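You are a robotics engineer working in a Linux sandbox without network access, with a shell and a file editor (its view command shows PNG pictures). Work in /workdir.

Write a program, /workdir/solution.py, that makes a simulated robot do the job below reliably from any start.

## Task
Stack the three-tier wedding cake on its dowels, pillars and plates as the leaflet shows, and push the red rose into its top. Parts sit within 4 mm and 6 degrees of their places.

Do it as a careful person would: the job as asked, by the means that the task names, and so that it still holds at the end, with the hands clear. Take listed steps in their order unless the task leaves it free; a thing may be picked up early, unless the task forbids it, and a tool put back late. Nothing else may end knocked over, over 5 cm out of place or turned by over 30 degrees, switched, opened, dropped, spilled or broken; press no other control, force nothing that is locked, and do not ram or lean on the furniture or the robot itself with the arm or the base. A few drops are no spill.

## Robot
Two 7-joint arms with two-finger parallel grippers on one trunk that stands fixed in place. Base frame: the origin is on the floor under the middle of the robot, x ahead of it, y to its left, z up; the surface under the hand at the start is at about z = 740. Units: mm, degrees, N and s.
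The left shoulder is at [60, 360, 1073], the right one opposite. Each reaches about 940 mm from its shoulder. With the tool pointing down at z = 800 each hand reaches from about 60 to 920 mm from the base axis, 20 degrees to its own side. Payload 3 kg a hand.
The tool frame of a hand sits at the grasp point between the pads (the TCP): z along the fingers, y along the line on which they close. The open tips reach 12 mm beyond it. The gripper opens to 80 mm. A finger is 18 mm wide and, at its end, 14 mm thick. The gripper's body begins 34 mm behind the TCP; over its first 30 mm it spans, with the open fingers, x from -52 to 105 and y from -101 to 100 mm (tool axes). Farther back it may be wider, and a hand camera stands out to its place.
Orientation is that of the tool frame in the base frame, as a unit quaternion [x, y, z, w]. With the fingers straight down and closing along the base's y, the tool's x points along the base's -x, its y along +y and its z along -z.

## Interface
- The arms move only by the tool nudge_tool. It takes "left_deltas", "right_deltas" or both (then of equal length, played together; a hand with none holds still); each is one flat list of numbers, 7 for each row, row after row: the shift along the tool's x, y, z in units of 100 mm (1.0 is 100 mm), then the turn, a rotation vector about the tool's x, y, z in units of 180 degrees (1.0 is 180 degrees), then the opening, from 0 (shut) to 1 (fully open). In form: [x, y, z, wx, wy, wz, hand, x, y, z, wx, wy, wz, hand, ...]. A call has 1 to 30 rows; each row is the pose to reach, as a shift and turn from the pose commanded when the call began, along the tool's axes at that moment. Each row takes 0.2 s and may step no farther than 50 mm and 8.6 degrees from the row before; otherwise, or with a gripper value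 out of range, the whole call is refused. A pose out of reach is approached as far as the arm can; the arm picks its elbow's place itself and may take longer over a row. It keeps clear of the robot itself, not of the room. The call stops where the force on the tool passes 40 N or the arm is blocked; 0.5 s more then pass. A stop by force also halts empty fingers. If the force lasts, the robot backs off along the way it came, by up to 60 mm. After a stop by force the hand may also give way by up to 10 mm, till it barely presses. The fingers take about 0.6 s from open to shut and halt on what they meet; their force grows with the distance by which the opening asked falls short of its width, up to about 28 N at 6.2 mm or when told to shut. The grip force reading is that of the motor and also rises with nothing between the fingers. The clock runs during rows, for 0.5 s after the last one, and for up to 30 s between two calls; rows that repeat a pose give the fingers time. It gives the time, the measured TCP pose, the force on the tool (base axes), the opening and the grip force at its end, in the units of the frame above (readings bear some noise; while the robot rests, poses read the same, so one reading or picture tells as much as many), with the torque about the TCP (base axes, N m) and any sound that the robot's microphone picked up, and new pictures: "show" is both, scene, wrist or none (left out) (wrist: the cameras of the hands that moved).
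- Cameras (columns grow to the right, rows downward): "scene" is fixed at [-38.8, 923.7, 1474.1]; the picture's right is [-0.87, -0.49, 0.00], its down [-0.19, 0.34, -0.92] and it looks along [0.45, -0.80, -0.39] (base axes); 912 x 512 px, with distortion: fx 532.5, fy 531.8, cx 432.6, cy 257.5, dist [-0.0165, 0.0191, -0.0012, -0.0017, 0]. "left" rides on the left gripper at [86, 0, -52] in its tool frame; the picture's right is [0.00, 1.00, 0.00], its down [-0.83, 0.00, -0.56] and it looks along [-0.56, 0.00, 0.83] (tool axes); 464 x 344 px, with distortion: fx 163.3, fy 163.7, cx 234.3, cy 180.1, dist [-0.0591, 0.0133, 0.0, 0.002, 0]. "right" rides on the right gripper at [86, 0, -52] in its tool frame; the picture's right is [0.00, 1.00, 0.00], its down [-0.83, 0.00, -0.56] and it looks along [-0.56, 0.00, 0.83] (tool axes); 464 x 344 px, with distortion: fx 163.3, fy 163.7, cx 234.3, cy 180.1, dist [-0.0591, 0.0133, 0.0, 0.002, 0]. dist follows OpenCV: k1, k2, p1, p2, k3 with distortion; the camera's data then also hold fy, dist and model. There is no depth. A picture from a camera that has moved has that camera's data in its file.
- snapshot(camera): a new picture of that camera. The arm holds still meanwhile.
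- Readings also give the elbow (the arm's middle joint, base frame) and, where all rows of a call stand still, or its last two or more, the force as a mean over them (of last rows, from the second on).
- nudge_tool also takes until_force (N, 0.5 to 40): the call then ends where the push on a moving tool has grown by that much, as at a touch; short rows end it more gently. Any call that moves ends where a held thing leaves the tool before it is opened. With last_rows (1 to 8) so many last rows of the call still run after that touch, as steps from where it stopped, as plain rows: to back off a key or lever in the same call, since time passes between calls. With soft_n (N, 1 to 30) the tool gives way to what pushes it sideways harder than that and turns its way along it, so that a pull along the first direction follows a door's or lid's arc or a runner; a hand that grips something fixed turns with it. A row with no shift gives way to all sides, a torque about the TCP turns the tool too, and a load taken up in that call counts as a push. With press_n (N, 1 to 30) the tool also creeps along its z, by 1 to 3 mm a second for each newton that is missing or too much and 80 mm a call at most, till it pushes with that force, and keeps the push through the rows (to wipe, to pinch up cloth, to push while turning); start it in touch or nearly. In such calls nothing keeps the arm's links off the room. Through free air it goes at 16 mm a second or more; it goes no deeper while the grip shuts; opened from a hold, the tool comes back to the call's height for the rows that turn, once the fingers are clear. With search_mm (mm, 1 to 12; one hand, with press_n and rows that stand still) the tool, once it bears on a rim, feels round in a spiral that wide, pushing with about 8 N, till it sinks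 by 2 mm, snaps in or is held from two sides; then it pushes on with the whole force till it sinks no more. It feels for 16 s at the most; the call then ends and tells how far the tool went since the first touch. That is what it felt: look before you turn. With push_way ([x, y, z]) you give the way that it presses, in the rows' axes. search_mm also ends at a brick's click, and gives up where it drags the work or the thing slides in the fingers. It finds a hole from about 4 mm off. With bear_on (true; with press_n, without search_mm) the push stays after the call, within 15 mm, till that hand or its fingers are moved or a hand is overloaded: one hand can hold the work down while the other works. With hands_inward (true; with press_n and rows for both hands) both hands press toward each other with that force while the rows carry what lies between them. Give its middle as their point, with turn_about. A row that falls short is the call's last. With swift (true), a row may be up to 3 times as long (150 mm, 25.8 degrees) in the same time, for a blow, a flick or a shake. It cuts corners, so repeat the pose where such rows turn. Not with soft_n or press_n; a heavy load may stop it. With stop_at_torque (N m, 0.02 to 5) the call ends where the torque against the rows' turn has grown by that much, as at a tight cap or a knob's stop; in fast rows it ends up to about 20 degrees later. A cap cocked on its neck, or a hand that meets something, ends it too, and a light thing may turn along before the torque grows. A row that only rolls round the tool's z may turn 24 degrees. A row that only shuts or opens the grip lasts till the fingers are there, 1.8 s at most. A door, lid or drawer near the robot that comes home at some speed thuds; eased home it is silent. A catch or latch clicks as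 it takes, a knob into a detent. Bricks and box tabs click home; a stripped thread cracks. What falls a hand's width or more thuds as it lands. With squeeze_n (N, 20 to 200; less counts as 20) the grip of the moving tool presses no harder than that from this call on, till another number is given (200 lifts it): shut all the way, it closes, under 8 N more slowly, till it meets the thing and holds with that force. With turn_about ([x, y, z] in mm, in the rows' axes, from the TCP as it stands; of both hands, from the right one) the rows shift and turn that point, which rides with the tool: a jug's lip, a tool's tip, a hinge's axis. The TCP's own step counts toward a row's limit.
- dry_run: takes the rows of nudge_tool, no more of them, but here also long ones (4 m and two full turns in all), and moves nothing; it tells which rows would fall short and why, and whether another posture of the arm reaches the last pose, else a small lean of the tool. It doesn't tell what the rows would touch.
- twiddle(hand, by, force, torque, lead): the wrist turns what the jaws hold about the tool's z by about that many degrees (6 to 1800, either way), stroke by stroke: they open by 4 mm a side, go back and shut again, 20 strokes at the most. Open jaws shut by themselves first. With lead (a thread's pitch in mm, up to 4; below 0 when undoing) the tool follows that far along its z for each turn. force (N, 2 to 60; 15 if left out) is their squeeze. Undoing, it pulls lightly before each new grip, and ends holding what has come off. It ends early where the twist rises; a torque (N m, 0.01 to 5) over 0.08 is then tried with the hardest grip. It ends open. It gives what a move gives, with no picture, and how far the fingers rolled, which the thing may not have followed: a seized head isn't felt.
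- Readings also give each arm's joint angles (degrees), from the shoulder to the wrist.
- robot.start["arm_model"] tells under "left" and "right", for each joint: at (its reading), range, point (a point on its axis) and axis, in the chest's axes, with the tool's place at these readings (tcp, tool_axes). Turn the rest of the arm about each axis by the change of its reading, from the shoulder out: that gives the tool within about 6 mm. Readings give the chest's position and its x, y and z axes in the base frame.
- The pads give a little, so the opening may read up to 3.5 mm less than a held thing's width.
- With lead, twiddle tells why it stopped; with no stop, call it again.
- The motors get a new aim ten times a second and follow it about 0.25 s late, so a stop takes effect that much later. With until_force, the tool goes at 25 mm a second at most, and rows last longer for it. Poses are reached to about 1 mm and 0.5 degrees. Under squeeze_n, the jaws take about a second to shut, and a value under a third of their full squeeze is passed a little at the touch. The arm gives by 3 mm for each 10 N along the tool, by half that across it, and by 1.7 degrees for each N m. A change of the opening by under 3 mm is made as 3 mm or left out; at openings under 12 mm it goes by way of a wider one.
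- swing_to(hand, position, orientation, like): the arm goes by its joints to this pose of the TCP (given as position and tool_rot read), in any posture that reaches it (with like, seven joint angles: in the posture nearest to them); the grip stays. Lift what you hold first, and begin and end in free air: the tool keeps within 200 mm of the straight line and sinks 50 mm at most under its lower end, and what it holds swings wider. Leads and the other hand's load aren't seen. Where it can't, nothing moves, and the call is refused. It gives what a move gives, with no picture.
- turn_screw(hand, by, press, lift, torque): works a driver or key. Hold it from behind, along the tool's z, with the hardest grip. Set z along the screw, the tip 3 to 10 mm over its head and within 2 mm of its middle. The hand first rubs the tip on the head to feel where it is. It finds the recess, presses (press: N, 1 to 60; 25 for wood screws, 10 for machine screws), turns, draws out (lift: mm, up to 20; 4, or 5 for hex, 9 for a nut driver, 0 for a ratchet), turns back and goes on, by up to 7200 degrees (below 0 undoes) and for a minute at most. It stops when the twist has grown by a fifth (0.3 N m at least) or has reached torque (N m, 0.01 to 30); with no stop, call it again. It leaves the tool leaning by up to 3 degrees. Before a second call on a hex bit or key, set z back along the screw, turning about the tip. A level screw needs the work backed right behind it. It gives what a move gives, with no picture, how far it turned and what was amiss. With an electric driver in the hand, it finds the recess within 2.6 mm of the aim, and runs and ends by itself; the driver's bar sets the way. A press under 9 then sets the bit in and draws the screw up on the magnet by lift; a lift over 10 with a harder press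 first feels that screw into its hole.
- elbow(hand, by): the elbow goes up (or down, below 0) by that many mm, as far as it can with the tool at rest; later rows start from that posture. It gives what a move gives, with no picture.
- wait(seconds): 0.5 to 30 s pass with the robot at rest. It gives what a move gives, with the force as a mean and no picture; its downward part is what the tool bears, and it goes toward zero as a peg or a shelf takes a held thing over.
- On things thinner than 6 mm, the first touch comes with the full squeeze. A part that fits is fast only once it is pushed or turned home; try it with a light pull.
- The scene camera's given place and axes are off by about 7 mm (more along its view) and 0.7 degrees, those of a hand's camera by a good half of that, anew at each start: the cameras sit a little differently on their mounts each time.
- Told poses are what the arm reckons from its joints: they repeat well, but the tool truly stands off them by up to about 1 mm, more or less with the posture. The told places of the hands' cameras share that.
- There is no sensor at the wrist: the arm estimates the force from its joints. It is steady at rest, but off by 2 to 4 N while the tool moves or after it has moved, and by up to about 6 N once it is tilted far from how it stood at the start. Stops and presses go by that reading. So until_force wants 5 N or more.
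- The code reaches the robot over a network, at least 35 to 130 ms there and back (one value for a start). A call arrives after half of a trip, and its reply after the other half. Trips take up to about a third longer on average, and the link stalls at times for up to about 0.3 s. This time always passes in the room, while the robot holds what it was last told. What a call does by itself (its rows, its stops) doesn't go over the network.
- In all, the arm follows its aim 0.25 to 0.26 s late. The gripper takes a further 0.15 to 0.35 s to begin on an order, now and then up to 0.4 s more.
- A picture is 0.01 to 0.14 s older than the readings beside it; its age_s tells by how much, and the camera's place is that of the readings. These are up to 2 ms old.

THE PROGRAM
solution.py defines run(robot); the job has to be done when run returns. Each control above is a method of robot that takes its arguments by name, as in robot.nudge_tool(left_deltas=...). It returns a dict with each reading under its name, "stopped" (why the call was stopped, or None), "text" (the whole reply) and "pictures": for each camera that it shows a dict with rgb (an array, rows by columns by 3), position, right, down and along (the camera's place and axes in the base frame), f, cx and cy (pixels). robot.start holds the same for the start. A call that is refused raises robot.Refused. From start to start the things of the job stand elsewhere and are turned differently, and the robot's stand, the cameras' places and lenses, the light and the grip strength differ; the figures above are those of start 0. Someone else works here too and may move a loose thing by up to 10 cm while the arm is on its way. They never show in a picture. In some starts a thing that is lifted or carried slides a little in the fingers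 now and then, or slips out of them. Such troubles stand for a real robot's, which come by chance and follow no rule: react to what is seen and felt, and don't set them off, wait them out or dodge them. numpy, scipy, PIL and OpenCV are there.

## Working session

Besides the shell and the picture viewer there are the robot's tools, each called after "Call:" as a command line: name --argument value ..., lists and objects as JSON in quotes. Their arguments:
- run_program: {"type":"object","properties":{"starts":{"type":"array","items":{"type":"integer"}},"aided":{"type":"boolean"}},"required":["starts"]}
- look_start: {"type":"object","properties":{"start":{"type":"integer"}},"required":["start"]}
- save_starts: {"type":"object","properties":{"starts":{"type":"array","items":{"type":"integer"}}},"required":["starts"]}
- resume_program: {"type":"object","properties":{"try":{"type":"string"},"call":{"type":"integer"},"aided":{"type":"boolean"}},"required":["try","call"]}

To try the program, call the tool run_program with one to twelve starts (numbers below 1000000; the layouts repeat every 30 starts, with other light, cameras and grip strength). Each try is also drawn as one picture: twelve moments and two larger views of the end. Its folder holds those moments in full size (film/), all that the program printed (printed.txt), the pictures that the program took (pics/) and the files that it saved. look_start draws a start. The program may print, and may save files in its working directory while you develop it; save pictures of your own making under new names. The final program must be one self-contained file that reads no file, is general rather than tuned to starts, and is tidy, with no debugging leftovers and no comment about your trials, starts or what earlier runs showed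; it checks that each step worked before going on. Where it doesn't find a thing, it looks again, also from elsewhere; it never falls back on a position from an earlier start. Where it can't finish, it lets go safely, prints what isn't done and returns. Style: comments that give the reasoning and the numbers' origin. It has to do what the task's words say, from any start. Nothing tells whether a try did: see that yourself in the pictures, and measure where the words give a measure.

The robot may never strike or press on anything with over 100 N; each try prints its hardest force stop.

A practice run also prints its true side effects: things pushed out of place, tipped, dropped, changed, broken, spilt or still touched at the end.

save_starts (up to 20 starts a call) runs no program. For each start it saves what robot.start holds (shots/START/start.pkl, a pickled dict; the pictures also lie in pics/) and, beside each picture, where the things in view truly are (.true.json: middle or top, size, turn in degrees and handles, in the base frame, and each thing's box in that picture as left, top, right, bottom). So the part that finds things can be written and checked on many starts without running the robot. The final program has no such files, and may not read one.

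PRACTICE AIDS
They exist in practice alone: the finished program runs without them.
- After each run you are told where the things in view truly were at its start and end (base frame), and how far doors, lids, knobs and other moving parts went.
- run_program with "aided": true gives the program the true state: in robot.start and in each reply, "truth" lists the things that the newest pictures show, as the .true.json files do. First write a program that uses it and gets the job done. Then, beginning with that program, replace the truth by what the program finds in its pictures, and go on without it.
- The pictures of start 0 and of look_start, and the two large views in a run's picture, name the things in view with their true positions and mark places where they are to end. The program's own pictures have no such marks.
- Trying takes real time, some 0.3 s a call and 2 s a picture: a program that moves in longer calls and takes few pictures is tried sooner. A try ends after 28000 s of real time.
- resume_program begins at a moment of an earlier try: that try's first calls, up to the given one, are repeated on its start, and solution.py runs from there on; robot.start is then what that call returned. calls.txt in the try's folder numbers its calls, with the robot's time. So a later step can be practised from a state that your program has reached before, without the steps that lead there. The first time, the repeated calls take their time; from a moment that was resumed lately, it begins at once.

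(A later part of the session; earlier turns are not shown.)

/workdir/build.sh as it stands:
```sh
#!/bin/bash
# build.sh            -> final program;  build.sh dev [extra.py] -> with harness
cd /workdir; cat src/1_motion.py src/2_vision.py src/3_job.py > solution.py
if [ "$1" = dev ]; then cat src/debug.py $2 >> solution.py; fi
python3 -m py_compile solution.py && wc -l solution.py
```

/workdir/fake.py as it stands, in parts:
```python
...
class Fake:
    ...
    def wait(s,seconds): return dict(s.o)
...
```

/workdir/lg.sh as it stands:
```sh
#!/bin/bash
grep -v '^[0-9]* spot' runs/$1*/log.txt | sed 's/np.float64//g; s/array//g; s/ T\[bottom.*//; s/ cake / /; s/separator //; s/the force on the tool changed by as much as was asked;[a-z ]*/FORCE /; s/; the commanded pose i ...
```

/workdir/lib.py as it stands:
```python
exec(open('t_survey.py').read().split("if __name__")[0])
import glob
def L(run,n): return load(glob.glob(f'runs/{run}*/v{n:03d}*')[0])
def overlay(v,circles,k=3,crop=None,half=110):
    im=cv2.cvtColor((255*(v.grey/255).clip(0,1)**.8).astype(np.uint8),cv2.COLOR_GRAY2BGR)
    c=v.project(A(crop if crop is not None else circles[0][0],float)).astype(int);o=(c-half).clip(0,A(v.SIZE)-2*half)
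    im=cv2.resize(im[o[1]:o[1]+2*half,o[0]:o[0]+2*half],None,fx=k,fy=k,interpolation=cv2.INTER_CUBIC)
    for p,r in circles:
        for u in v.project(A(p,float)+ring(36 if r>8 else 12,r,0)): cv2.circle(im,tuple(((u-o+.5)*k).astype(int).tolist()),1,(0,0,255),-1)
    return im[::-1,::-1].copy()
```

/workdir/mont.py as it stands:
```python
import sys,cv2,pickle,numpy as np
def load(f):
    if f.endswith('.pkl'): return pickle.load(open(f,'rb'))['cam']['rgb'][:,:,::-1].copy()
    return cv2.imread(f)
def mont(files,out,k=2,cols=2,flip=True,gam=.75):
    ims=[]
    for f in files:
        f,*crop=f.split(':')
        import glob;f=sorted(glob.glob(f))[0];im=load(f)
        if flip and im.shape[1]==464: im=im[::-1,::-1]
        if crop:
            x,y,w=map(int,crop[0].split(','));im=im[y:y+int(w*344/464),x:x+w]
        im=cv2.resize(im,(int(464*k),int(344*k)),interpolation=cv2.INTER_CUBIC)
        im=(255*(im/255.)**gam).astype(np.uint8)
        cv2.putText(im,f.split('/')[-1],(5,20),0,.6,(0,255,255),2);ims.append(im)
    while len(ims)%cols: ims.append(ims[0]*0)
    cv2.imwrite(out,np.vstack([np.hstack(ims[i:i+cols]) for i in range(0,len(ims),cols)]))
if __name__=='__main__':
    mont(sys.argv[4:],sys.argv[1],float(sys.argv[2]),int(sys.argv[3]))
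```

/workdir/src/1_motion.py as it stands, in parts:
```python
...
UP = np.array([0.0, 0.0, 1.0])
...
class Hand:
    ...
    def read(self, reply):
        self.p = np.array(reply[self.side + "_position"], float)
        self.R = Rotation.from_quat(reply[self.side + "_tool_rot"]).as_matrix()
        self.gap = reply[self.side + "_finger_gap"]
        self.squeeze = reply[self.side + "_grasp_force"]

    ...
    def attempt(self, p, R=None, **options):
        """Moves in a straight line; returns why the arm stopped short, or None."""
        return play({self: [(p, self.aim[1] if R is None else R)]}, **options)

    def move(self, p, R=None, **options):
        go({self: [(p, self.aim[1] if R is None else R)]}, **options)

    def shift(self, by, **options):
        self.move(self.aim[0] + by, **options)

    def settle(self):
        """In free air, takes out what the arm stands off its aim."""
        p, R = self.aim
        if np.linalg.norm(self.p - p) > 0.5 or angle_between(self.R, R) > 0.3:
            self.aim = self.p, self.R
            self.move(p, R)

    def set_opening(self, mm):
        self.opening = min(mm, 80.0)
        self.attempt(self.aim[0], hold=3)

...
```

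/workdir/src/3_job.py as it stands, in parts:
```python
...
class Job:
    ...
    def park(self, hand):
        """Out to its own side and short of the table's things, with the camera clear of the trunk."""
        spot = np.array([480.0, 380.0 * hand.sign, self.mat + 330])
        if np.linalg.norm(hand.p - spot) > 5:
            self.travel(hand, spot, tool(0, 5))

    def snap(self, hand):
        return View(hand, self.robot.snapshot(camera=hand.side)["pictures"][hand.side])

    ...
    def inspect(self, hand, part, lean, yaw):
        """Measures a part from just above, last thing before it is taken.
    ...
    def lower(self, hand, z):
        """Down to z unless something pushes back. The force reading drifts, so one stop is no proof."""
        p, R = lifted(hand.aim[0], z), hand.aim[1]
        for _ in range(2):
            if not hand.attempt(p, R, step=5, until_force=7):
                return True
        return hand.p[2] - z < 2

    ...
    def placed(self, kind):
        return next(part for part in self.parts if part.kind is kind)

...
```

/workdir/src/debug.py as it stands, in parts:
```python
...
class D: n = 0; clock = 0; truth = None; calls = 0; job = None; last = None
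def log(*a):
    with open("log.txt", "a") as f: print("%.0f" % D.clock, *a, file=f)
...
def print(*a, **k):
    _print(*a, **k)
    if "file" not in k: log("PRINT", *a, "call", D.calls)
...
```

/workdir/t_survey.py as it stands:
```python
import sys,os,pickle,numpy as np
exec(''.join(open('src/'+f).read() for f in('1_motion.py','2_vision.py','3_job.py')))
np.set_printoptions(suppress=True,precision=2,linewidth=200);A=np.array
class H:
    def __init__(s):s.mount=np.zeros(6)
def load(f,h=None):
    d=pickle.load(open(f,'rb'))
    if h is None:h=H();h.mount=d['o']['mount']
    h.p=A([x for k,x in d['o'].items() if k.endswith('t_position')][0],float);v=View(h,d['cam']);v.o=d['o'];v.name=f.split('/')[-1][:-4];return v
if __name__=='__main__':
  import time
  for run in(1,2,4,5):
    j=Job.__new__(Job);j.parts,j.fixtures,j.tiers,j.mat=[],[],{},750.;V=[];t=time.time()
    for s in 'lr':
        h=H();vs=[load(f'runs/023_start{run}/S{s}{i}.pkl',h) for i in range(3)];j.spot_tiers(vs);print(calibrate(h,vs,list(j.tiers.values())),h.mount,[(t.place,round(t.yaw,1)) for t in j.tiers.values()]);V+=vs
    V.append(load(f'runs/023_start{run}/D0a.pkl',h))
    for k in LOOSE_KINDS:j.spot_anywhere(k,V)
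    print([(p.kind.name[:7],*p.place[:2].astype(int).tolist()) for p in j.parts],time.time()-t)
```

Call:
run_program --starts '[17,22,18]' --aided true

```text
start 17: the program ran to its end; ended at 143 s after 100 calls; force stops 0; side effects: top tier broken; picture: runs/039_start17/film.png
truly, at the start (base frame, mm): bottom cake tier middle [795.0, 50.0, 796.0], turned -90.0 degrees; long cake dowel middle [630.0, -115.0, 814.0], turned -90.0 degrees; long cake pillar middle [697.0, -115.0, 780.0], turned -90.0 degrees; long cake dowel middle [630.0, -163.0, 814.0], turned -90.0 degrees; long cake pillar middle [697.0, -177.0, 780.0], turned -90.0 degrees; long cake dowel middle [630.0, -211.0, 814.0], turned -90.0 degrees; long cake pillar middle [697.0, -239.0, 780.0], turned -90.0 degrees; long cake dowel middle [630.0, -259.0, 814.0], turned -90.0 degrees; long cake pillar middle [697.0, -301.0, 780.0], turned -90.0 degrees; large separator plate middle [830.0, -255.0, 765.0], turned -90.0 degrees; middle cake tier middle [700.0, 320.0, 808.0], turned -90.0 degrees; short cake dowel middle [780.0, -115.0, 797.0], turned -90.0 degrees; short cake pillar middle [630.0, 110.0, 772.0], turned -90.0 degrees; short cake dowel middle [830.0, -115.0, 797.0], turned -90.0 degrees; short cake pillar middle [630.0, 50.0, 772.0], turned -90.0 degrees; short cake dowel middle [880.0, -115.0, 797.0], turned -90.0 degrees
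truly, at the end (base frame, mm): bottom cake tier middle [795.0, 50.0, 796.0], turned -90.0 degrees; long cake dowel middle [630.0, -115.0, 814.0], turned -90.0 degrees; long cake pillar middle [697.0, -115.0, 780.0], turned -90.0 degrees; long cake dowel middle [630.0, -163.0, 814.0], turned -90.0 degrees; long cake pillar middle [697.0, -177.0, 780.0], turned -90.0 degrees; long cake dowel middle [630.0, -211.0, 814.0], turned -90.0 degrees; long cake pillar middle [697.0, -239.0, 780.0], turned -90.0 degrees; long cake dowel middle [630.0, -259.0, 814.0], turned -90.0 degrees; long cake pillar middle [697.0, -301.0, 780.0], turned -90.0 degrees; large separator plate middle [830.0, -255.0, 765.0], turned -90.0 degrees; middle cake tier middle [700.0, 320.0, 808.0], turned -90.0 degrees; short cake dowel middle [780.0, -115.0, 797.0], turned -90.0 degrees; short cake pillar middle [630.0, 110.0, 772.0], turned -90.0 degrees; short cake dowel middle [830.0, -115.0, 797.0], turned -90.0 degrees; short cake pillar middle [630.0, 50.0, 772.0], turned -90.0 degrees; short cake dowel middle [880.0, -115.0, 797.0], turned -90.0 degrees
Done: survey
Done: exp

start 22: the program ran to its end; ended at 141 s after 100 calls; force stops 0; side effects: none; picture: runs/039_start22/film.png
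truly, at the start (base frame, mm): bottom cake tier middle [795.0, 50.0, 796.0], turned -90.0 degrees; long cake dowel middle [630.0, -115.0, 814.0], turned -90.0 degrees; long cake pillar middle [697.0, -115.0, 780.0], turned -90.0 degrees; long cake dowel middle [630.0, -163.0, 814.0], turned -90.0 degrees; long cake pillar middle [697.0, -177.0, 780.0], turned -90.0 degrees; long cake dowel middle [630.0, -211.0, 814.0], turned -90.0 degrees; long cake pillar middle [697.0, -239.0, 780.0], turned -90.0 degrees; long cake dowel middle [630.0, -259.0, 814.0], turned -90.0 degrees; long cake pillar middle [697.0, -301.0, 780.0], turned -90.0 degrees; large separator plate middle [830.0, -255.0, 765.0], turned -90.0 degrees; middle cake tier middle [700.0, 320.0, 808.0], turned -90.0 degrees; short cake dowel middle [780.0, -115.0, 797.0], turned -90.0 degrees; short cake pillar middle [630.0, 110.0, 772.0], turned -90.0 degrees; short cake dowel middle [830.0, -115.0, 797.0], turned -90.0 degrees; short cake pillar middle [630.0, 50.0, 772.0], turned -90.0 degrees; short cake dowel middle [880.0, -115.0, 797.0], turned -90.0 degrees
truly, at the end (base frame, mm): bottom cake tier middle [795.0, 50.0, 796.0], turned -90.0 degrees; long cake dowel middle [630.0, -115.0, 814.0], turned -90.0 degrees; long cake pillar middle [697.0, -115.0, 780.0], turned -90.0 degrees; long cake dowel middle [630.0, -163.0, 814.0], turned -90.0 degrees; long cake pillar middle [697.0, -177.0, 780.0], turned -90.0 degrees; long cake dowel middle [630.0, -211.0, 814.0], turned -90.0 degrees; long cake pillar middle [697.0, -239.0, 780.0], turned -90.0 degrees; long cake dowel middle [630.0, -259.0, 814.0], turned -90.0 degrees; long cake pillar middle [697.0, -301.0, 780.0], turned -90.0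 degrees; large separator plate middle [830.0, -255.0, 765.0], turned -90.0 degrees; middle cake tier middle [700.0, 320.0, 808.0], turned -90.0 degrees; short cake dowel middle [780.0, -115.0, 797.0], turned -90.0 degrees; short cake pillar middle [630.0, 110.0, 772.0], turned -90.0 degrees; short cake dowel middle [830.0, -115.0, 797.0], turned -90.0 degrees; short cake pillar middle [630.0, 50.0, 772.0], turned -90.0 degrees; short cake dowel middle [880.0, -115.0, 797.0], turned -90.0 degrees
Done: survey
Done: exp

start 18: the program ran to its end; ended at 142 s after 100 calls; force stops 0; side effects: none; picture: runs/039_start18/film.png
truly, at the start (base frame, mm): bottom cake tier middle [795.0, 50.0, 796.0], turned -90.0 degrees; long cake dowel middle [630.0, -115.0, 814.0], turned -90.0 degrees; long cake pillar middle [697.0, -115.0, 780.0], turned -90.0 degrees; long cake dowel middle [630.0, -163.0, 814.0], turned -90.0 degrees; long cake pillar middle [697.0, -177.0, 780.0], turned -90.0 degrees; long cake dowel middle [630.0, -211.0, 814.0], turned -90.0 degrees; long cake pillar middle [697.0, -239.0, 780.0], turned -90.0 degrees; long cake dowel middle [630.0, -259.0, 814.0], turned -90.0 degrees; long cake pillar middle [697.0, -301.0, 780.0], turned -90.0 degrees; large separator plate middle [830.0, -255.0, 765.0], turned -90.0 degrees; middle cake tier middle [700.0, 320.0, 808.0], turned -90.0 degrees; short cake dowel middle [780.0, -115.0, 797.0], turned -90.0 degrees; short cake pillar middle [630.0, 110.0, 772.0], turned -90.0 degrees; short cake dowel middle [830.0, -115.0, 797.0], turned -90.0 degrees; short cake pillar middle [630.0, 50.0, 772.0], turned -90.0 degrees; short cake dowel middle [880.0, -115.0, 797.0], turned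 -90.0 degrees
truly, at the end (base frame, mm): bottom cake tier middle [795.0, 50.0, 796.0], turned -90.0 degrees; long cake dowel middle [630.0, -115.0, 814.0], turned -90.0 degrees; long cake pillar middle [697.0, -115.0, 780.0], turned -90.0 degrees; long cake dowel middle [630.0, -163.0, 814.0], turned -90.0 degrees; long cake pillar middle [697.0, -177.0, 780.0], turned -90.0 degrees; long cake dowel middle [630.0, -211.0, 814.0], turned -90.0 degrees; long cake pillar middle [697.0, -239.0, 780.0], turned -90.0 degrees; long cake dowel middle [630.0, -259.0, 814.0], turned -90.0 degrees; long cake pillar middle [697.0, -301.0, 780.0], turned -90.0 degrees; large separator plate middle [830.0, -255.0, 765.0], turned -90.0 degrees; middle cake tier middle [700.0, 320.0, 808.0], turned -90.0 degrees; short cake dowel middle [780.0, -115.0, 797.0], turned -90.0 degrees; short cake pillar middle [630.0, 110.0, 772.0], turned -90.0 degrees; short cake dowel middle [830.0, -115.0, 797.0], turned -90.0 degrees; short cake pillar middle [630.0, 50.0, 772.0], turned -90.0 degrees; short cake dowel middle [880.0, -115.0, 797.0], turned -90.0 degrees
Done: survey
Done: exp
```

```bash
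cd /workdir; for s in 17 22 18; do ./lg.sh 039_start$s | tail -n +5 | grep -v "stop \["; done
```

```text
46 lower True [865.3 238.7 789.8]
51 [(56, 50.0, 14.4, True, 1.5), ('w', 56.3, 1.6), ('lift', 56.3, 2.6, False)]
59 [(56, 49.0, 9.5, True, 1.3), ('w', 50.0, 14.6), ('lift', 56.3, 2.2, False)]
66 [(56, 49.0, 11.0, True, 1.3), ('w', 56.3, 2.3), ('lift', 56.3, 1.9, False)]
73 [(56, 56.0, 0.0, True, 1.6), ('w', 56.3, 1.9), ('lift', 56.3, 2.0, False)]
80 [(69, 68.9, 0.0, False, 0.9), (56, 53.5, 4.2, True, 1.1), ('w', 56.7, 11.5), ('lift', 56.0, 2.1, False)]
88 [(69, 68.9, 0.0, False, 1.2), (56, 49.0, 10.1, True, 1.0), ('w', 56.3, 1.9), ('lift', 56.3, 1.7, False)]
96 [(69, 68.9, 0.1, False, 0.9), (56, 56.3, 1.7, True, 1.7), ('w', 56.3, 1.7), ('lift', 56.3, 1.7, False)]
105 [(69, 68.9, 0.0, False, 1.1), (56, 52.8, 28.5, True, 1.0), ('w', 56.3, 1.5), ('lift', 56.3, 2.3, False)]
114 [(62, 61.9, 0.6, False, 1.2), (59, 58.4, 0.9, True, 1.2), (56, 54.9, 2.7, True, 1.1), ('w', 54.9, 2.0), ('lift', 54.9, 2.5, False)]
122 [(62, 61.9, 0.1, False, 1.0), (59, 58.4, 0.9, True, 1.2), (56, 54.9, 2.5, True, 1.1), ('w', 54.9, 2.3), ('lift', 54.9, 2.4, False)]
130 [(62, 61.9, 0.0, False, 1.2), (59, 57.7, 1.7, True, 1.0), (56, 55.3, 2.5, True, 1.1), ('w', 55.3, 1.6), ('lift', 55.3, 1.7, False)]
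137 [(56, 55.3, 2.2, True, 1.3), ('w', 55.3, 2.4), ('lift', 55.3, 2.1, False)]
140 PRINT Done: exp call 87
143 end cpu 8 calls 88 pics 12
46 lower True [865.9 240.3 789.1]
51 [(56, 57.0, 4.8, False, 1.2), ('w', 57.0, 5.1), ('lift', 57.0, 4.5, False)]
58 [(56, 57.0, 4.7, False, 1.2), ('w', 57.0, 4.5), ('lift', 57.0, 4.2, False)]
64 [(56, 57.0, 4.8, False, 1.2), ('w', 57.0, 4.2), ('lift', 56.8, 4.4, False)]
71 [(56, 57.0, 4.6, False, 1.0), ('w', 57.0, 5.2), ('lift', 56.8, 4.6, False)]
78 [(69, 69.0, 0.0, False, 1.3), (56, 57.0, 5.0, False, 1.2), ('w', 57.0, 4.4), ('lift', 56.8, 4.2, False)]
86 [(69, 69.0, 0.1, False, 1.2), (56, 57.0, 4.5, False, 1.2), ('w', 57.0, 4.7), ('lift', 56.8, 4.7, False)]
94 [(69, 69.0, 0.0, False, 1.0), (56, 57.0, 4.4, False, 1.2), ('w', 57.0, 4.0), ('lift', 56.8, 4.6, False)]
101 [(69, 69.0, 0.0, False, 1.0), (56, 57.0, 4.5, False, 1.0), ('w', 57.0, 4.7), ('lift', 57.0, 4.5, False)]
110 [(62, 62.3, 1.5, False, 1.2), (59, 59.1, 2.6, True, 1.4), (56, 57.0, 4.4, False, 1.0), ('w', 57.0, 3.8), ('lift', 57.0, 4.3, False)]
119 [(62, 62.3, 1.6, False, 1.3), (59, 59.1, 3.2, True, 1.2), (56, 57.0, 4.5, False, 1.1), ('w', 57.0, 4.7), ('lift', 57.0, 4.0, False)]
128 [(62, 62.3, 2.0, False, 1.3), (59, 59.1, 2.8, True, 1.3), (56, 57.0, 3.3, False, 1.0), ('w', 57.0, 4.3), ('lift', 57.0, 4.6, False)]
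134 [(56, 57.0, 5.2, False, 1.3), ('w', 57.0, 3.3), ('lift', 57.0, 3.8, False)]
137 PRINT Done: exp call 87
141 end cpu 7 calls 88 pics 12
46 lower True [865.1 238.9 789.6]
51 [(56, 58.3, 4.9, False, 1.3), ('w', 57.6, 4.8), ('lift', 57.2, 3.4, False)]
58 [(56, 58.3, 4.8, False, 1.2), ('w', 57.2, 3.4), ('lift', 57.2, 4.3, False)]
65 [(56, 57.2, 4.1, False, 1.9), ('w', 57.2, 4.3), ('lift', 57.2, 4.4, False)]
71 [(56, 58.3, 5.0, False, 1.2), ('w', 57.2, 4.7), ('lift', 57.2, 4.5, False)]
79 [(69, 69.1, 0.0, False, 1.1), (56, 58.0, 4.5, False, 1.4), ('w', 57.2, 4.3), ('lift', 57.2, 3.7, False)]
86 [(69, 69.1, 0.1, False, 1.0), (56, 58.0, 4.5, False, 1.3), ('w', 57.2, 4.0), ('lift', 57.2, 4.1, False)]
93 [(69, 69.1, 0.1, False, 1.0), (56, 58.3, 4.7, False, 1.1), ('w', 57.2, 3.8), ('lift', 57.2, 4.1, False)]
102 [(69, 69.1, 0.1, False, 1.2), (56, 57.2, 4.0, False, 1.8), ('w', 57.2, 4.2), ('lift', 57.2, 3.8, False)]
110 [(62, 62.6, 2.0, False, 1.2), (59, 56.2, 16.4, True, 1.4), (56, 56.5, 4.7, False, 1.2), ('w', 58.3, 6.4), ('lift', 56.9, 3.1, False)]
119 [(62, 62.6, 1.5, False, 1.2), (59, 59.0, 2.6, False, 1.0), (56, 54.4, 18.5, True, 1.5), ('w', 56.9, 1.9), ('lift', 56.9, 2.3, False)]
128 [(62, 62.3, 1.3, False, 1.2), (59, 53.3, 8.1, True, 1.2), (56, 51.1, 11.3, True, 1.7), ('w', 56.9, 2.6), ('lift', 56.9, 2.0, False)]
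136 [(56, 56.5, 3.2, False, 1.8), ('w', 56.5, 2.7), ('lift', 56.2, 3.0, False)]
138 PRINT Done: exp call 87
142 end cpu 8 calls 88 pics 12
```

```bash
cd /workdir; cat > x6.py <<'E'
def exp(job):
    global TOP_TIER
    part = job.placed(TOP_TIER)
    grip = 16
    TOP_TIER = TOP_TIER._replace(grip=grip); part.kind = TOP_TIER
    hand, lean, yaw = job.left, 22, 22.5
    job.park(job.right)
    hand.opening = 80.0
    job.inspect(hand, part, lean, yaw)
    grasp = part.place - grip * UP
    hand.move(grasp + (grip + 20) * UP); hand.settle()
    log("lower", job.lower(hand, grasp[2]), hand.p)
    job.snap(hand)
    def poll(n):
        r = []
        for _ in range(n):
            o = job.robot.dry_run(left_deltas=[0, 0, 0, 0, 0, 0, hand.opening / 80])
            if "left_finger_gap" not in o: o = job.robot.wait(seconds=0.5)
            r.append((o["clock"], o["left_finger_gap"], o["left_grasp_force"]))
        return r
    for mm, opt in [(63, {})] * 2 + [(61, {})] * 3 + [(61, dict(squeeze_n=20))] * 3 + [(57, dict(squeeze_n=20))] * 3:
        out = []
        hand.opening = mm; t = D.clock
        s = hand.attempt(hand.aim[0], hold=1, **opt)
        out.append((mm, opt, hand.gap, hand.squeeze, bool(s), round(D.clock - t, 1)))
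        out.append([x[1:] for x in poll(4)])
        s = hand.attempt(hand.aim[0] + 15 * UP, step=10); out.append(("lift", hand.gap, hand.squeeze, bool(s)))
        job.snap(hand)
        hand.attempt(grasp, step=10)
        log(D.n, out)
        hand.set_opening(80)
        job.snap(hand)
    hand.shift(80 * UP)
def CUSTOM(job): return [("survey", job.persist, job.survey), ("exp", exp, job)]
E
./build.sh dev x6.py
cat > t2.py <<'E'
import sys
exec(open('lib.py').read())
for f in sorted(glob.glob(f'runs/{sys.argv[1]}/v*_exp.pkl')):
    d=pickle.load(open(f,'rb')); im=d['cam']['rgb'].astype(float)
    m=(np.log(im[...,0]+15)-np.log(im[...,1]+15)>0.3)&(im[...,2]>im[...,1]*0.95); m[:,:130]=0;m[:,340:]=0;m[215:]=0
    n,lab,st,c=cv2.connectedComponentsWithStats(m.astype(np.uint8)); i=1+st[1:,4].argmax()
    print(f[-11:-8],d['o']['gap'],st[i,2],c[i].round(1),end=' | ')
E
```

```text
1190 solution.py
```

Call:
run_program --starts '[17,18]' --aided true

```text
start 17: the program ran to its end; ended at 161 s after 183 calls; force stops 0; side effects: none; picture: runs/040_start17/film.png
truly, at the start (base frame, mm): bottom cake tier middle [795.0, 50.0, 796.0], turned -90.0 degrees; long cake dowel middle [630.0, -115.0, 814.0], turned -90.0 degrees; long cake pillar middle [697.0, -115.0, 780.0], turned -90.0 degrees; long cake dowel middle [630.0, -163.0, 814.0], turned -90.0 degrees; long cake pillar middle [697.0, -177.0, 780.0], turned -90.0 degrees; long cake dowel middle [630.0, -211.0, 814.0], turned -90.0 degrees; long cake pillar middle [697.0, -239.0, 780.0], turned -90.0 degrees; long cake dowel middle [630.0, -259.0, 814.0], turned -90.0 degrees; long cake pillar middle [697.0, -301.0, 780.0], turned -90.0 degrees; large separator plate middle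 [830.0, -255.0, 765.0], turned -90.0 degrees; middle cake tier middle [700.0, 320.0, 808.0], turned -90.0 degrees; short cake dowel middle [780.0, -115.0, 797.0], turned -90.0 degrees; short cake pillar middle [630.0, 110.0, 772.0], turned -90.0 degrees; short cake dowel middle [830.0, -115.0, 797.0], turned -90.0 degrees; short cake pillar middle [630.0, 50.0, 772.0], turned -90.0 degrees; short cake dowel middle [880.0, -115.0, 797.0], turned -90.0 degrees
truly, at the end (base frame, mm): bottom cake tier middle [795.0, 50.0, 796.0], turned -90.0 degrees; long cake dowel middle [630.0, -115.0, 814.0], turned -90.0 degrees; long cake pillar middle [697.0, -115.0, 780.0], turned -90.0 degrees; long cake dowel middle [630.0, -163.0, 814.0], turned -90.0 degrees; long cake pillar middle [697.0, -177.0, 780.0], turned -90.0 degrees; long cake dowel middle [630.0, -211.0, 814.0], turned -90.0 degrees; long cake pillar middle [697.0, -239.0, 780.0], turned -90.0 degrees; long cake dowel middle [630.0, -259.0, 814.0], turned -90.0 degrees; long cake pillar middle [697.0, -301.0, 780.0], turned -90.0 degrees; large separator plate middle [830.0, -255.0, 765.0], turned -90.0 degrees; middle cake tier middle [700.0, 320.0, 808.0], turned -90.0 degrees; short cake dowel middle [780.0, -115.0, 797.0], turned -90.0 degrees; short cake pillar middle [630.0, 110.0, 772.0], turned -90.0 degrees; short cake dowel middle [830.0, -115.0, 797.0], turned -90.0 degrees; short cake pillar middle [630.0, 50.0, 772.0], turned -90.0 degrees; short cake dowel middle [880.0, -115.0, 797.0], turned -90.0 degrees
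Done: survey
Done: exp

start 18: the program ran to its end; ended at 164 s after 183 calls; force stops 0; side effects: none; picture: runs/040_start18/film.png
truly, at the start (base frame, mm): bottom cake tier middle [795.0, 50.0, 796.0], turned -90.0 degrees; long cake dowel middle [630.0, -115.0, 814.0], turned -90.0 degrees; long cake pillar middle [697.0, -115.0, 780.0], turned -90.0 degrees; long cake dowel middle [630.0, -163.0, 814.0], turned -90.0 degrees; long cake pillar middle [697.0, -177.0, 780.0], turned -90.0 degrees; long cake dowel middle [630.0, -211.0, 814.0], turned -90.0 degrees; long cake pillar middle [697.0, -239.0, 780.0], turned -90.0 degrees; long cake dowel middle [630.0, -259.0, 814.0], turned -90.0 degrees; long cake pillar middle [697.0, -301.0, 780.0], turned -90.0 degrees; large separator plate middle [830.0, -255.0, 765.0], turned -90.0 degrees; middle cake tier middle [700.0, 320.0, 808.0], turned -90.0 degrees; short cake dowel middle [780.0, -115.0, 797.0], turned -90.0 degrees; short cake pillar middle [630.0, 110.0, 772.0], turned -90.0 degrees; short cake dowel middle [830.0, -115.0, 797.0], turned -90.0 degrees; short cake pillar middle [630.0, 50.0, 772.0], turned -90.0 degrees; short cake dowel middle [880.0, -115.0, 797.0], turned -90.0 degrees
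truly, at the end (base frame, mm): bottom cake tier middle [795.0, 50.0, 796.0], turned -90.0 degrees; long cake dowel middle [630.0, -115.0, 814.0], turned -90.0 degrees; long cake pillar middle [697.0, -115.0, 780.0], turned -90.0 degrees; long cake dowel middle [630.0, -163.0, 814.0], turned -90.0 degrees; long cake pillar middle [697.0, -177.0, 780.0], turned -90.0 degrees; long cake dowel middle [630.0, -211.0, 814.0], turned -90.0 degrees; long cake pillar middle [697.0, -239.0, 780.0], turned -90.0 degrees; long cake dowel middle [630.0, -259.0, 814.0], turned -90.0 degrees; long cake pillar middle [697.0, -301.0, 780.0], turned -90.0 degrees; large separator plate middle [830.0, -255.0, 765.0], turned -90.0 degrees; middle cake tier middle [700.0, 320.0, 808.0], turned -90.0 degrees; short cake dowel middle [780.0, -115.0, 797.0], turned -90.0 degrees; short cake pillar middle [630.0, 110.0, 772.0], turned -90.0 degrees; short cake dowel middle [830.0, -115.0, 797.0], turned -90.0 degrees; short cake pillar middle [630.0, 50.0, 772.0], turned -90.0 degrees; short cake dowel middle [880.0, -115.0, 797.0], turned -90.0 degrees
Done: survey
Done: exp
```

```bash
cd /workdir; for s in 17 18; do ./lg.sh 040_start$s | tail -n +5 | grep -v "stop \["; python3 t2.py 040_start$s; done
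```

```text
46 lower True [865.1 239.5 789.6]
54 12 [(63, {}, 61.9, 1.4, True, 1.4), [(61.9, 1.5), (61.9, 1.1), (61.9, 1.2), (61.9, 1.5)], ('lift', 61.9, 1.7, False)]
64 14 [(63, {}, 54.9, 6.9, True, 1.3), [(63.0, 1.1), (63.0, 1.1), (63.0, 0.9), (63.0, 1.6)], ('lift', 63.3, 1.3, False)]
73 16 [(61, {}, 58.8, 3.5, True, 1.2), [(60.2, 4.8), (61.6, 1.9), (60.9, 1.2), (60.9, 1.8)], ('lift', 60.9, 1.6, False)]
83 18 [(61, {}, 61.6, 0.8, True, 1.5), [(53.5, 9.6), (60.5, 1.2), (61.2, 1.4), (61.2, 1.3)], ('lift', 61.2, 1.6, False)]
95 20 [(61, {}, 53.5, 10.8, True, 1.4), [(61.6, 1.5), (61.2, 1.2), (61.2, 1.7), (61.2, 1.4)], ('lift', 61.9, 1.8, False)]
104 22 [(61, {'squeeze_n': 20}, 61.2, 1.7, False, 1.9), [(61.2, 1.4), (61.2, 1.5), (61.2, 1.8), (61.2, 1.6)], ('lift', 61.2, 2.1, True)]
114 24 [(61, {'squeeze_n': 20}, 61.2, 1.5, False, 1.9), [(61.2, 1.8), (61.2, 0.9), (61.2, 1.3), (61.2, 1.9)], ('lift', 61.2, 1.4, False)]
124 26 [(61, {'squeeze_n': 20}, 61.2, 1.1, False, 2.0), [(61.2, 0.8), (61.2, 1.4), (61.2, 1.3), (61.2, 1.6)], ('lift', 61.2, 2.0, False)]
133 28 [(57, {'squeeze_n': 20}, 58.1, 9.2, False, 1.6), [(56.7, 3.6), (56.7, 3.5), (56.7, 3.8), (56.7, 4.2)], ('lift', 56.7, 4.1, True)]
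144 30 [(57, {'squeeze_n': 20}, 56.7, 4.0, True, 2.1), [(56.7, 3.9), (56.7, 4.2), (56.7, 3.6), (56.3, 3.4)], ('lift', 56.3, 3.7, False)]
154 32 [(57, {'squeeze_n': 20}, 56.3, 4.3, True, 2.2), [(56.3, 3.2), (56.3, 3.5), (56.3, 3.4), (56.3, 3.8)], ('lift', 56.3, 3.9, False)]
157 PRINT Done: exp call 94
161 end cpu 9 calls 95 pics 33
011 80.1 95 [229.3 180.1] | 012 61.9 89 [228.8 179.1] | 013 80.1 96 [228.5 180.9] | 014 63.3 90 [228.9 178.8] | 015 80.1 95 [228.8 181. ] | 016 60.9 88 [229.2 180.5] | 017 80.1 94 [228.5 181.5] | 018 61.2 89 [228.9 178.8] | 019 80.1 94 [228.4 181. ] | 020 61.9 80 [229.9 157.9] | 021 80.1 91 [228.1 175.5] | 022 61.2 85 [229.1 174.9] | 023 80.1 94 [227.8 180.3] | 024 61.2 89 [228.6 179.8] | 025 80.1 95 [228.4 180.7] | 026 61.2 89 [228.3 179.8] | 027 80.1 95 [228.5 180.8] | 028 56.7 81 [228.2 179.8] | 029 79.4 95 [228.4 179.8] | 030 56.3 82 [228.8 179.6] | 031 79.4 95 [227.8 180. ] | 032 56.3 82 [228.6 179.6] | 033 80.1 94 [228.6 179.5] | 47 lower True [865.2 239.  789.9]
55 12 [(63, {}, 63.7, 1.7, False, 1.3), [(63.4, 1.3), (63.4, 1.3), (63.4, 1.4), (63.4, 1.0)], ('lift', 63.7, 1.4, False)]
65 14 [(63, {}, 63.7, 2.3, False, 1.3), [(63.4, 1.5), (63.4, 1.2), (63.4, 1.5), (63.4, 1.9)], ('lift', 63.4, 1.8, False)]
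75 16 [(61, {}, 61.9, 2.5, False, 1.2), [(61.6, 1.7), (61.6, 2.3), (61.6, 2.1), (61.6, 1.8)], ('lift', 61.6, 1.9, False)]
85 18 [(61, {}, 62.3, 3.0, False, 1.1), [(61.6, 1.0), (61.6, 1.5), (61.6, 1.6), (61.6, 1.6)], ('lift', 61.6, 1.7, False)]
94 20 [(61, {}, 61.9, 3.0, False, 1.2), [(61.6, 1.3), (61.6, 1.6), (61.6, 1.6), (61.6, 2.0)], ('lift', 61.6, 1.3, False)]
105 22 [(61, {'squeeze_n': 20}, 55.4, 9.6, True, 1.9), [(61.6, 1.6), (61.9, 1.3), (61.9, 1.2), (61.9, 1.9)], ('lift', 61.9, 2.0, False)]
115 24 [(61, {'squeeze_n': 20}, 60.1, 3.3, True, 1.7), [(59.8, 2.5), (59.8, 2.3), (59.8, 2.4), (59.8, 2.9)], ('lift', 59.8, 3.0, False)]
126 26 [(61, {'squeeze_n': 20}, 60.1, 3.4, True, 2.1), [(60.1, 2.7), (60.1, 3.0), (60.1, 2.6), (60.1, 2.3)], ('lift', 60.1, 2.4, False)]
137 28 [(57, {'squeeze_n': 20}, 58.3, 3.2, False, 2.7), [(58.3, 3.3), (58.3, 3.7), (58.3, 3.4), (58.3, 3.8)], ('lift', 58.3, 3.5, False)]
147 30 [(57, {'squeeze_n': 20}, 57.2, 5.8, False, 1.7), [(57.6, 2.7), (57.6, 2.7), (57.6, 2.3), (57.6, 2.4)], ('lift', 57.6, 2.2, False)]
157 32 [(57, {'squeeze_n': 20}, 58.3, 2.9, False, 1.7), [(58.0, 2.5), (58.0, 3.3), (58.0, 2.4), (58.0, 2.6)], ('lift', 58.0, 1.6, False)]
160 PRINT Done: exp call 94
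164 end cpu 10 calls 95 pics 33
011 79.9 95 [236.3 179.6] | 012 63.7 91 [236.2 177.3] | 013 79.9 96 [236.2 179.2] | 014 63.4 90 [236.3 177.7] | 015 79.6 94 [236.4 179.3] | 016 61.6 88 [236.2 178.8] | 017 79.9 95 [236.2 178.9] | 018 61.6 87 [236.3 178.9] | 019 79.9 97 [236.1 180.2] | 020 61.6 88 [236.4 179.7] | 021 79.6 95 [236.9 178.9] | 022 61.9 89 [236.5 178.6] | 023 79.9 94 [235.8 180. ] | 024 59.8 87 [236.3 179.6] | 025 79.9 96 [236.6 179.6] | 026 60.1 86 [236.6 179.2] | 027 79.9 95 [236.1 178.9] | 028 58.3 84 [236.4 180. ] | 029 79.9 96 [236.3 179.6] | 030 57.6 84 [236.4 181.9] | 031 79.6 92 [236.1 180. ] | 032 58.0 82 [236.3 179.4] | 033 79.9 91 [235.9 180.2] | 
```

```bash
cd /workdir; grep -n "stop" runs/040_start17/log.txt | cut -c1-150; python3 mont.py v/a.png 0.7 5 $(for n in 18 19 20 21 22 23 24 28 29 30; do echo "runs/040_start17/v0$n*:130,80,220"; done); for r in runs/036_start* runs/032_start*; do echo -n "$r: "; grep "held" $r/log.txt | grep off | sed 's/.*off \[//; s/\] tilt/ /' | awk '{ if ($1*$1>4||$2*$2>4||$3*$3>6||$4>2) printf "(%s %s %s t%s) ", $1,$2,$3,$4}'; echo; done
```

```text
14:47   stop ['play', 'attempt', 'exp'] stopped in row 1 (left hand): the held thing left the tool; the commanded pose is now the  [-2.1, -0.7, 1.3] [
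16:57   stop ['play', 'attempt', 'exp'] stopped in row 1 (left hand): the held thing left the tool; the commanded pose is now the  [-3.5, -2.1, 1.4] [
18:66   stop ['play', 'attempt', 'exp'] stopped in row 1 (left hand): the held thing left the tool; the commanded pose is now the  [-2.2, -2.6, 0.4] [
20:76   stop ['play', 'attempt', 'exp'] stopped in row 1 (left hand): the held thing left the tool; the commanded pose is now the  [-2.1, -0.9, -1.8] 
22:86   stop ['play', 'attempt', 'exp'] stopped in row 1 (left hand): the held thing left the tool; the commanded pose is now the  [-2.6, -1.4, 2.4] [
23:95   stop ['play', 'attempt', 'exp'] stopped in row 3 (left hand): the held thing left the tool; the commanded pose is now the  [-3.2, -0.4, -1.4] 
25:103   stop ['play', 'attempt', 'exp'] stopped in row 1 (left hand): the held thing left the tool; the commanded pose is now the  [-2.0, -2.6, -1.3]
29:132   stop ['play', 'attempt', 'exp'] stopped in row 1 (left hand): the held thing left the tool; the commanded pose is now the  [-2.9, -1.0, -1.6]
31:137   stop ['play', 'attempt', 'exp'] stopped in row 1 (left hand): the held thing left the tool; the commanded pose is now the  [-2.8, -1.5, 0.6] 
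33:147   stop ['play', 'attempt', 'exp'] stopped in row 1 (left hand): the held thing left the tool; the commanded pose is now the  [-1.5, -1.8, -2.4]
runs/036_start14: (0.2 -0.4 -15.3 t0) (0.7 -0.7 -2.5 t1) 
runs/036_start15: 
runs/036_start16: 
runs/036_start17: 
runs/036_start18: 
runs/036_start19: (-0.6 -2.1 -0.1 t0) 
runs/036_start20: 
runs/036_start21: (-0.6 0.5 -11.4 t0) 
runs/036_start22: 
runs/036_start7: (1.8 -1.3 -2.7 t0) 
runs/032_start11: 
runs/032_start12: 
runs/032_start13: 
runs/032_start9: 
```

View /workdir/v/a.png

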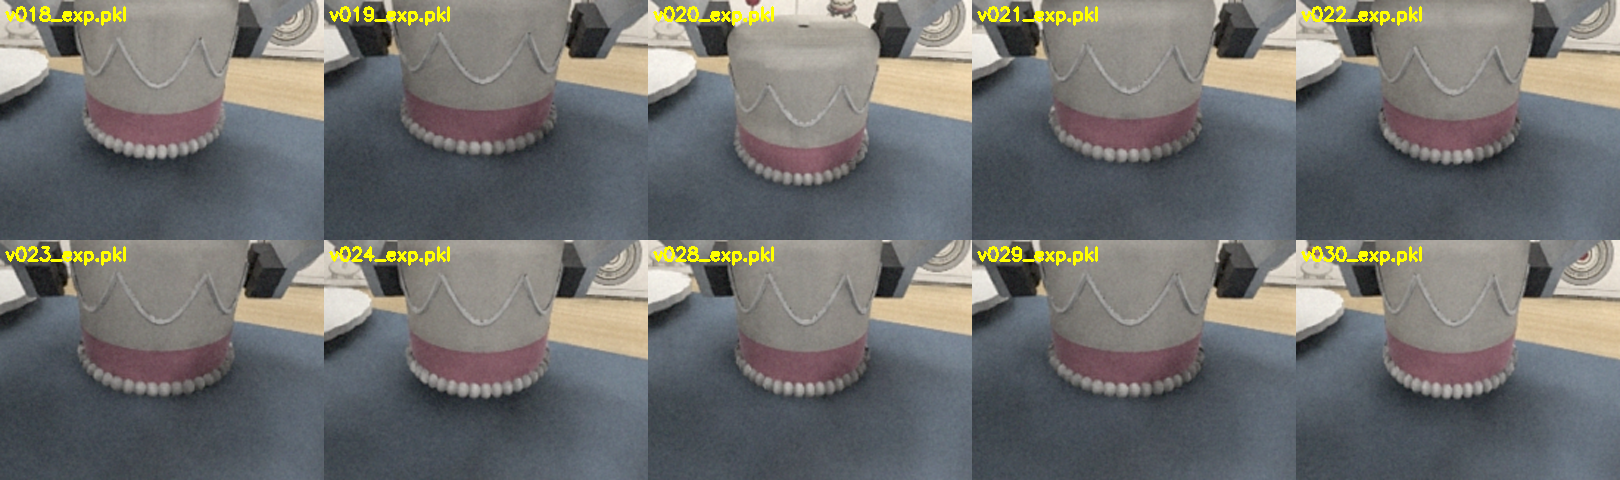

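```bash
cd /workdir; ./lg.sh 036_start14 | grep -B5 -A8 "\-15.3\|-0.7 -2.5"; echo; ./lg.sh 036_start21 | grep -B5 -A8 "\-11.4"; echo; for s in 7 14 15 16 18 19 20 21 22; do echo "== $s"; ./lg.sh 036_start$s | grep "felt\|stop\|Setback\|SHORT\|SOUND" | grep -v "set_opening\] row\|'set_opening'" | cut -c1-120 | sed 's/\[-*[0-9.]*, .*//' | tr '\n' ';' | tr -s ' '; echo; done
```

```text
29 plan long dowel [ 630.  -114.   874.8] left lean 30 yaws -38 -22 call 18
44   v9 inspect [ 629.4 -114.5  874.8] d [-0.6 -0.5  0. ] fit 0.98 T[long dowel [ 630. -115.] y-90 t0 z[754. 874.]]
46   v10 pick [ 629.  -114.2  874.8] d [-0.4  0.3  0. ] fit 0.99 T[long dowel [ 630. -115.] y-90 t0 z[754. 874.]]
51   picked gap 10.5 F 27.4 q [ 34  37   5 104 -17  10  16]
56   carried [831.8  85.4 971.3] gap 10.5 F 28.2 q [13 43  9 81 -7 26  0]
56     held long dowel off [  0.2  -0.4 -15.3] tilt 0
56   v11 measure_tier [795.3  50.2 842. ] d [ 0.6  0.9 -1. ] fit 0.75
66   stop ['lower'] row 14 (left hand): FORCE [-1.1, -0.5, 0.3] [0.7, -0.3, 1.2]
68   stop ['lower'] row 3 (left hand): FORCE [-1.1, -0.3, -1.2] [1.1, -0.1, 1.0]
68   lower stopped at [832.1  86.5 891.9] goal 880.0
72   v12 confirm [794.3  50.7 843. ] d [-1.   0.5  0. ] fit 0.99 T[long dowel [831.  87.] y-67 t0 z[767. 887.]]
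72   v12 measure_tier [795.5  50.3 842. ] d [ 0.1  0.1 -1. ] fit 0.83
72 plan long dowel [ 630.  -162.   874.8] left lean 30 yaws -38 -22 call 41
77   v13 inspect [ 629.6 -162.2  874.8] d [-0.4 -0.2  0. ] fit 0.98 T[long dowel [ 630. -163.] y-90 t0 z[754. 874.]]
--
104 plan long dowel [ 630.  -210.   874.8] left lean 30 yaws -45 -22 call 62
107   v17 inspect [ 629.5 -210.2  874.8] d [-0.5 -0.2  0. ] fit 0.98 T[long dowel [ 630. -211.] y-90 t0 z[754. 874.]]
109   v18 pick [ 629.1 -210.2  874.8] d [-0.4  0.   0. ] fit 0.98 T[long dowel [ 630. -211.] y-90 t0 z[754. 874.]]
115   picked gap 11.1 F 28.4 q [ 38  47   8  85 -14  18   9]
119   carried [759.3  87.7 970.5] gap 11.1 F 28.3 q [ 16  31   6 102  -6  18   2]
119     held long dowel off [ 0.7 -0.7 -2.5] tilt 1
119   v19 measure_tier [795.1  50.5 842.5] d [-0.2 -0.3 -0.5] fit 0.97
134   v20 confirm [794.1  50.3 843. ] d [-1.  -0.2  0. ] fit 0.99 T[long dowel [758.  87.] y-68 t0 z[767. 887.]]
134   v20 measure_tier [795.   50.1 842. ] d [-0.  -0.5 -1. ] fit 0.97
134 plan long dowel [ 630.  -261.   874.8] right lean 30 yaws 15 30 call 83
141   v21 inspect [ 629.3 -258.9  874.8] d [-0.7  2.1  0. ] fit 0.98 T[long dowel [ 630. -259.] y-90 t0 z[754. 874.]]
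143   v22 pick [ 628.8 -259.   874.8] d [-0.5 -0.1  0. ] fit 0.98 T[long dowel [ 630. -259.] y-90 t0 z[754. 874.]]
148   picked gap 11.1 F 28.2 q [  2  18  13 138  28  -6 -31]
151   carried [758.1  13.1 971.1] gap 11.1 F 27.4 q [31 37 -3 90  7 23 -7]

470 plan short pillar [630.  111.  795.5] left lean 30 yaws -22 -22 call 327
479   v71 inspect [630.1 110.  795.5] d [ 0.1 -1.   0. ] fit 0.85 T[short pillar [630. 110.] y-90 t0 z[750. 795.]]
481   v72 pick [630.2 109.7 795.5] d [ 0.  -0.3  0. ] fit 0.73 T[short pillar [630. 110.] y-90 t0 z[750. 795.]]
486   picked gap 20.5 F 32.0 q [ 24  34   0 128   5 -12  -3]
490   carried [ 830.6   50.5 1060.4] gap 20.5 F 31.9 q [25 39 -4 73  5 38 -3]
490     held short pillar off [ -0.6   0.5 -11.4] tilt 0
490   v73 measure_tier [797.5  50.6 978.4] d [ 1.  -1.8 -1. ] fit 0.98 T[middle tier [797.  51.] y-93 t0 z[907. 979.]]
500   stop ['lower'] row 6 (left hand): FORCE [0.4, 0.0, 4.8] [-1.2, 0.5, 0.4]
504   v74 confirm [797.2  50.8 979.4] d [-0.3  0.2  0. ] fit 1.00 T[short pillar [831.  49.] y-90 t0 z[ 979. 1024.]]
504   v74 measure_tier [797.6  50.7 979.2] d [ 0.   0.1 -0.2] fit 0.99 T[middle tier [797.  51.] y-93 t0 z[907. 979.]]
504 plan short pillar [630.   51.  795.5] left lean 30 yaws -30 -22 call 351
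510   v76 inspect [630.   49.6 795.5] d [ 0.  -1.4  0. ] fit 0.85 T[short pillar [630.  50.] y-90 t0 z[750. 795.]]
512   v77 pick [631.   49.  795.5] d [ 1.  -0.6  0. ] fit 0.69 T[short pillar [630.  50.] y-90 t0 z[750. 795.]]
517   picked gap 20.5 F 32.0 q [ 26  37   1 122 -10  -9   6]

== 7
125 stop ['lower'] row 14 (left hand): FORCE ;126 stop ['lower'] row 3 (left hand): FORCE ;126 lower stopped at [758.4 86.5 885. ] goal 879.4;311 PRINT Setback: the fingers closed on nothing call 206;688 stop ['lower'] row 3 (left hand): FORCE ;735 stop ['lower'] row 3 (right hand): FORCE ;736 stop ['lower'] row 4 (right hand): FORCE ;736 lower stopped at [ 795.1 50.6 1114.4] goal 1104.9;
== 14
66 stop ['lower'] row 14 (left hand): FORCE ;68 stop ['lower'] row 3 (left hand): FORCE ;68 lower stopped at [832.1 86.5 891.9] goal 880.0;672 stop ['lower'] row 3 (left hand): FORCE ;720 stop ['lower'] row 4 (right hand): FORCE ;721 stop ['lower'] row 3 (right hand): FORCE ;721 lower stopped at [ 793.1 51.5 1111.6] goal 1105.5;
== 15
637 stop ['lower'] row 3 (left hand): FORCE ;638 stop ['lower'] row 3 (left hand): FORCE ;638 lower stopped at [ 794.9 51.7 1078.8] goal 1073.1;
== 16
630 stop ['lower'] row 3 (left hand): FORCE ;632 stop ['lower'] row 3 (left hand): FORCE ;632 lower stopped at [ 796. 50.9 1079.6] goal 1073.2;
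== 18
636 stop ['lower'] row 3 (left hand): FORCE ;
== 19
299 PRINT Setback: the fingers closed on nothing call 206;439 stop ['lower'] row 11 (right hand): FORCE ;497 stop ['lower'] row 11 (right hand): FORCE ;658 stop ['lower'] row 3 (left hand): FORCE ;659 stop ['lower'] row 3 (left hand): FORCE ;659 lower stopped at [ 797.6 49.7 1079. ] goal 1074.0;
== 20
128 stop ['lower'] row 15 (left hand): FORCE ;496 stop ['lower'] row 8 (right hand): FORCE ;670 stop ['lower'] row 3 (left hand): FORCE ;
== 21
464 stop ['lower'] row 8 (right hand): FORCE ;465 stop ['lower'] row 4 (right hand): FORCE ;465 lower stopped at [ 778.4 24.4 1017.2] goal 1002.4;500 stop ['lower'] row 6 (left hand): FORCE ;628 stop ['lower'] row 3 (left hand): FORCE ;629 stop ['lower'] row 3 (left hand): FORCE ;629 lower stopped at [ 798. 50.1 1078.7] goal 1073.4;674 stop ['lower'] row 4 (right hand): FORCE ;
== 22
662 stop ['lower'] row 3 (left hand): FORCE ;663 stop ['lower'] row 3 (left hand): FORCE ;663 lower stopped at [ 796.3 48.9 1078.5] goal 1073.1;
```

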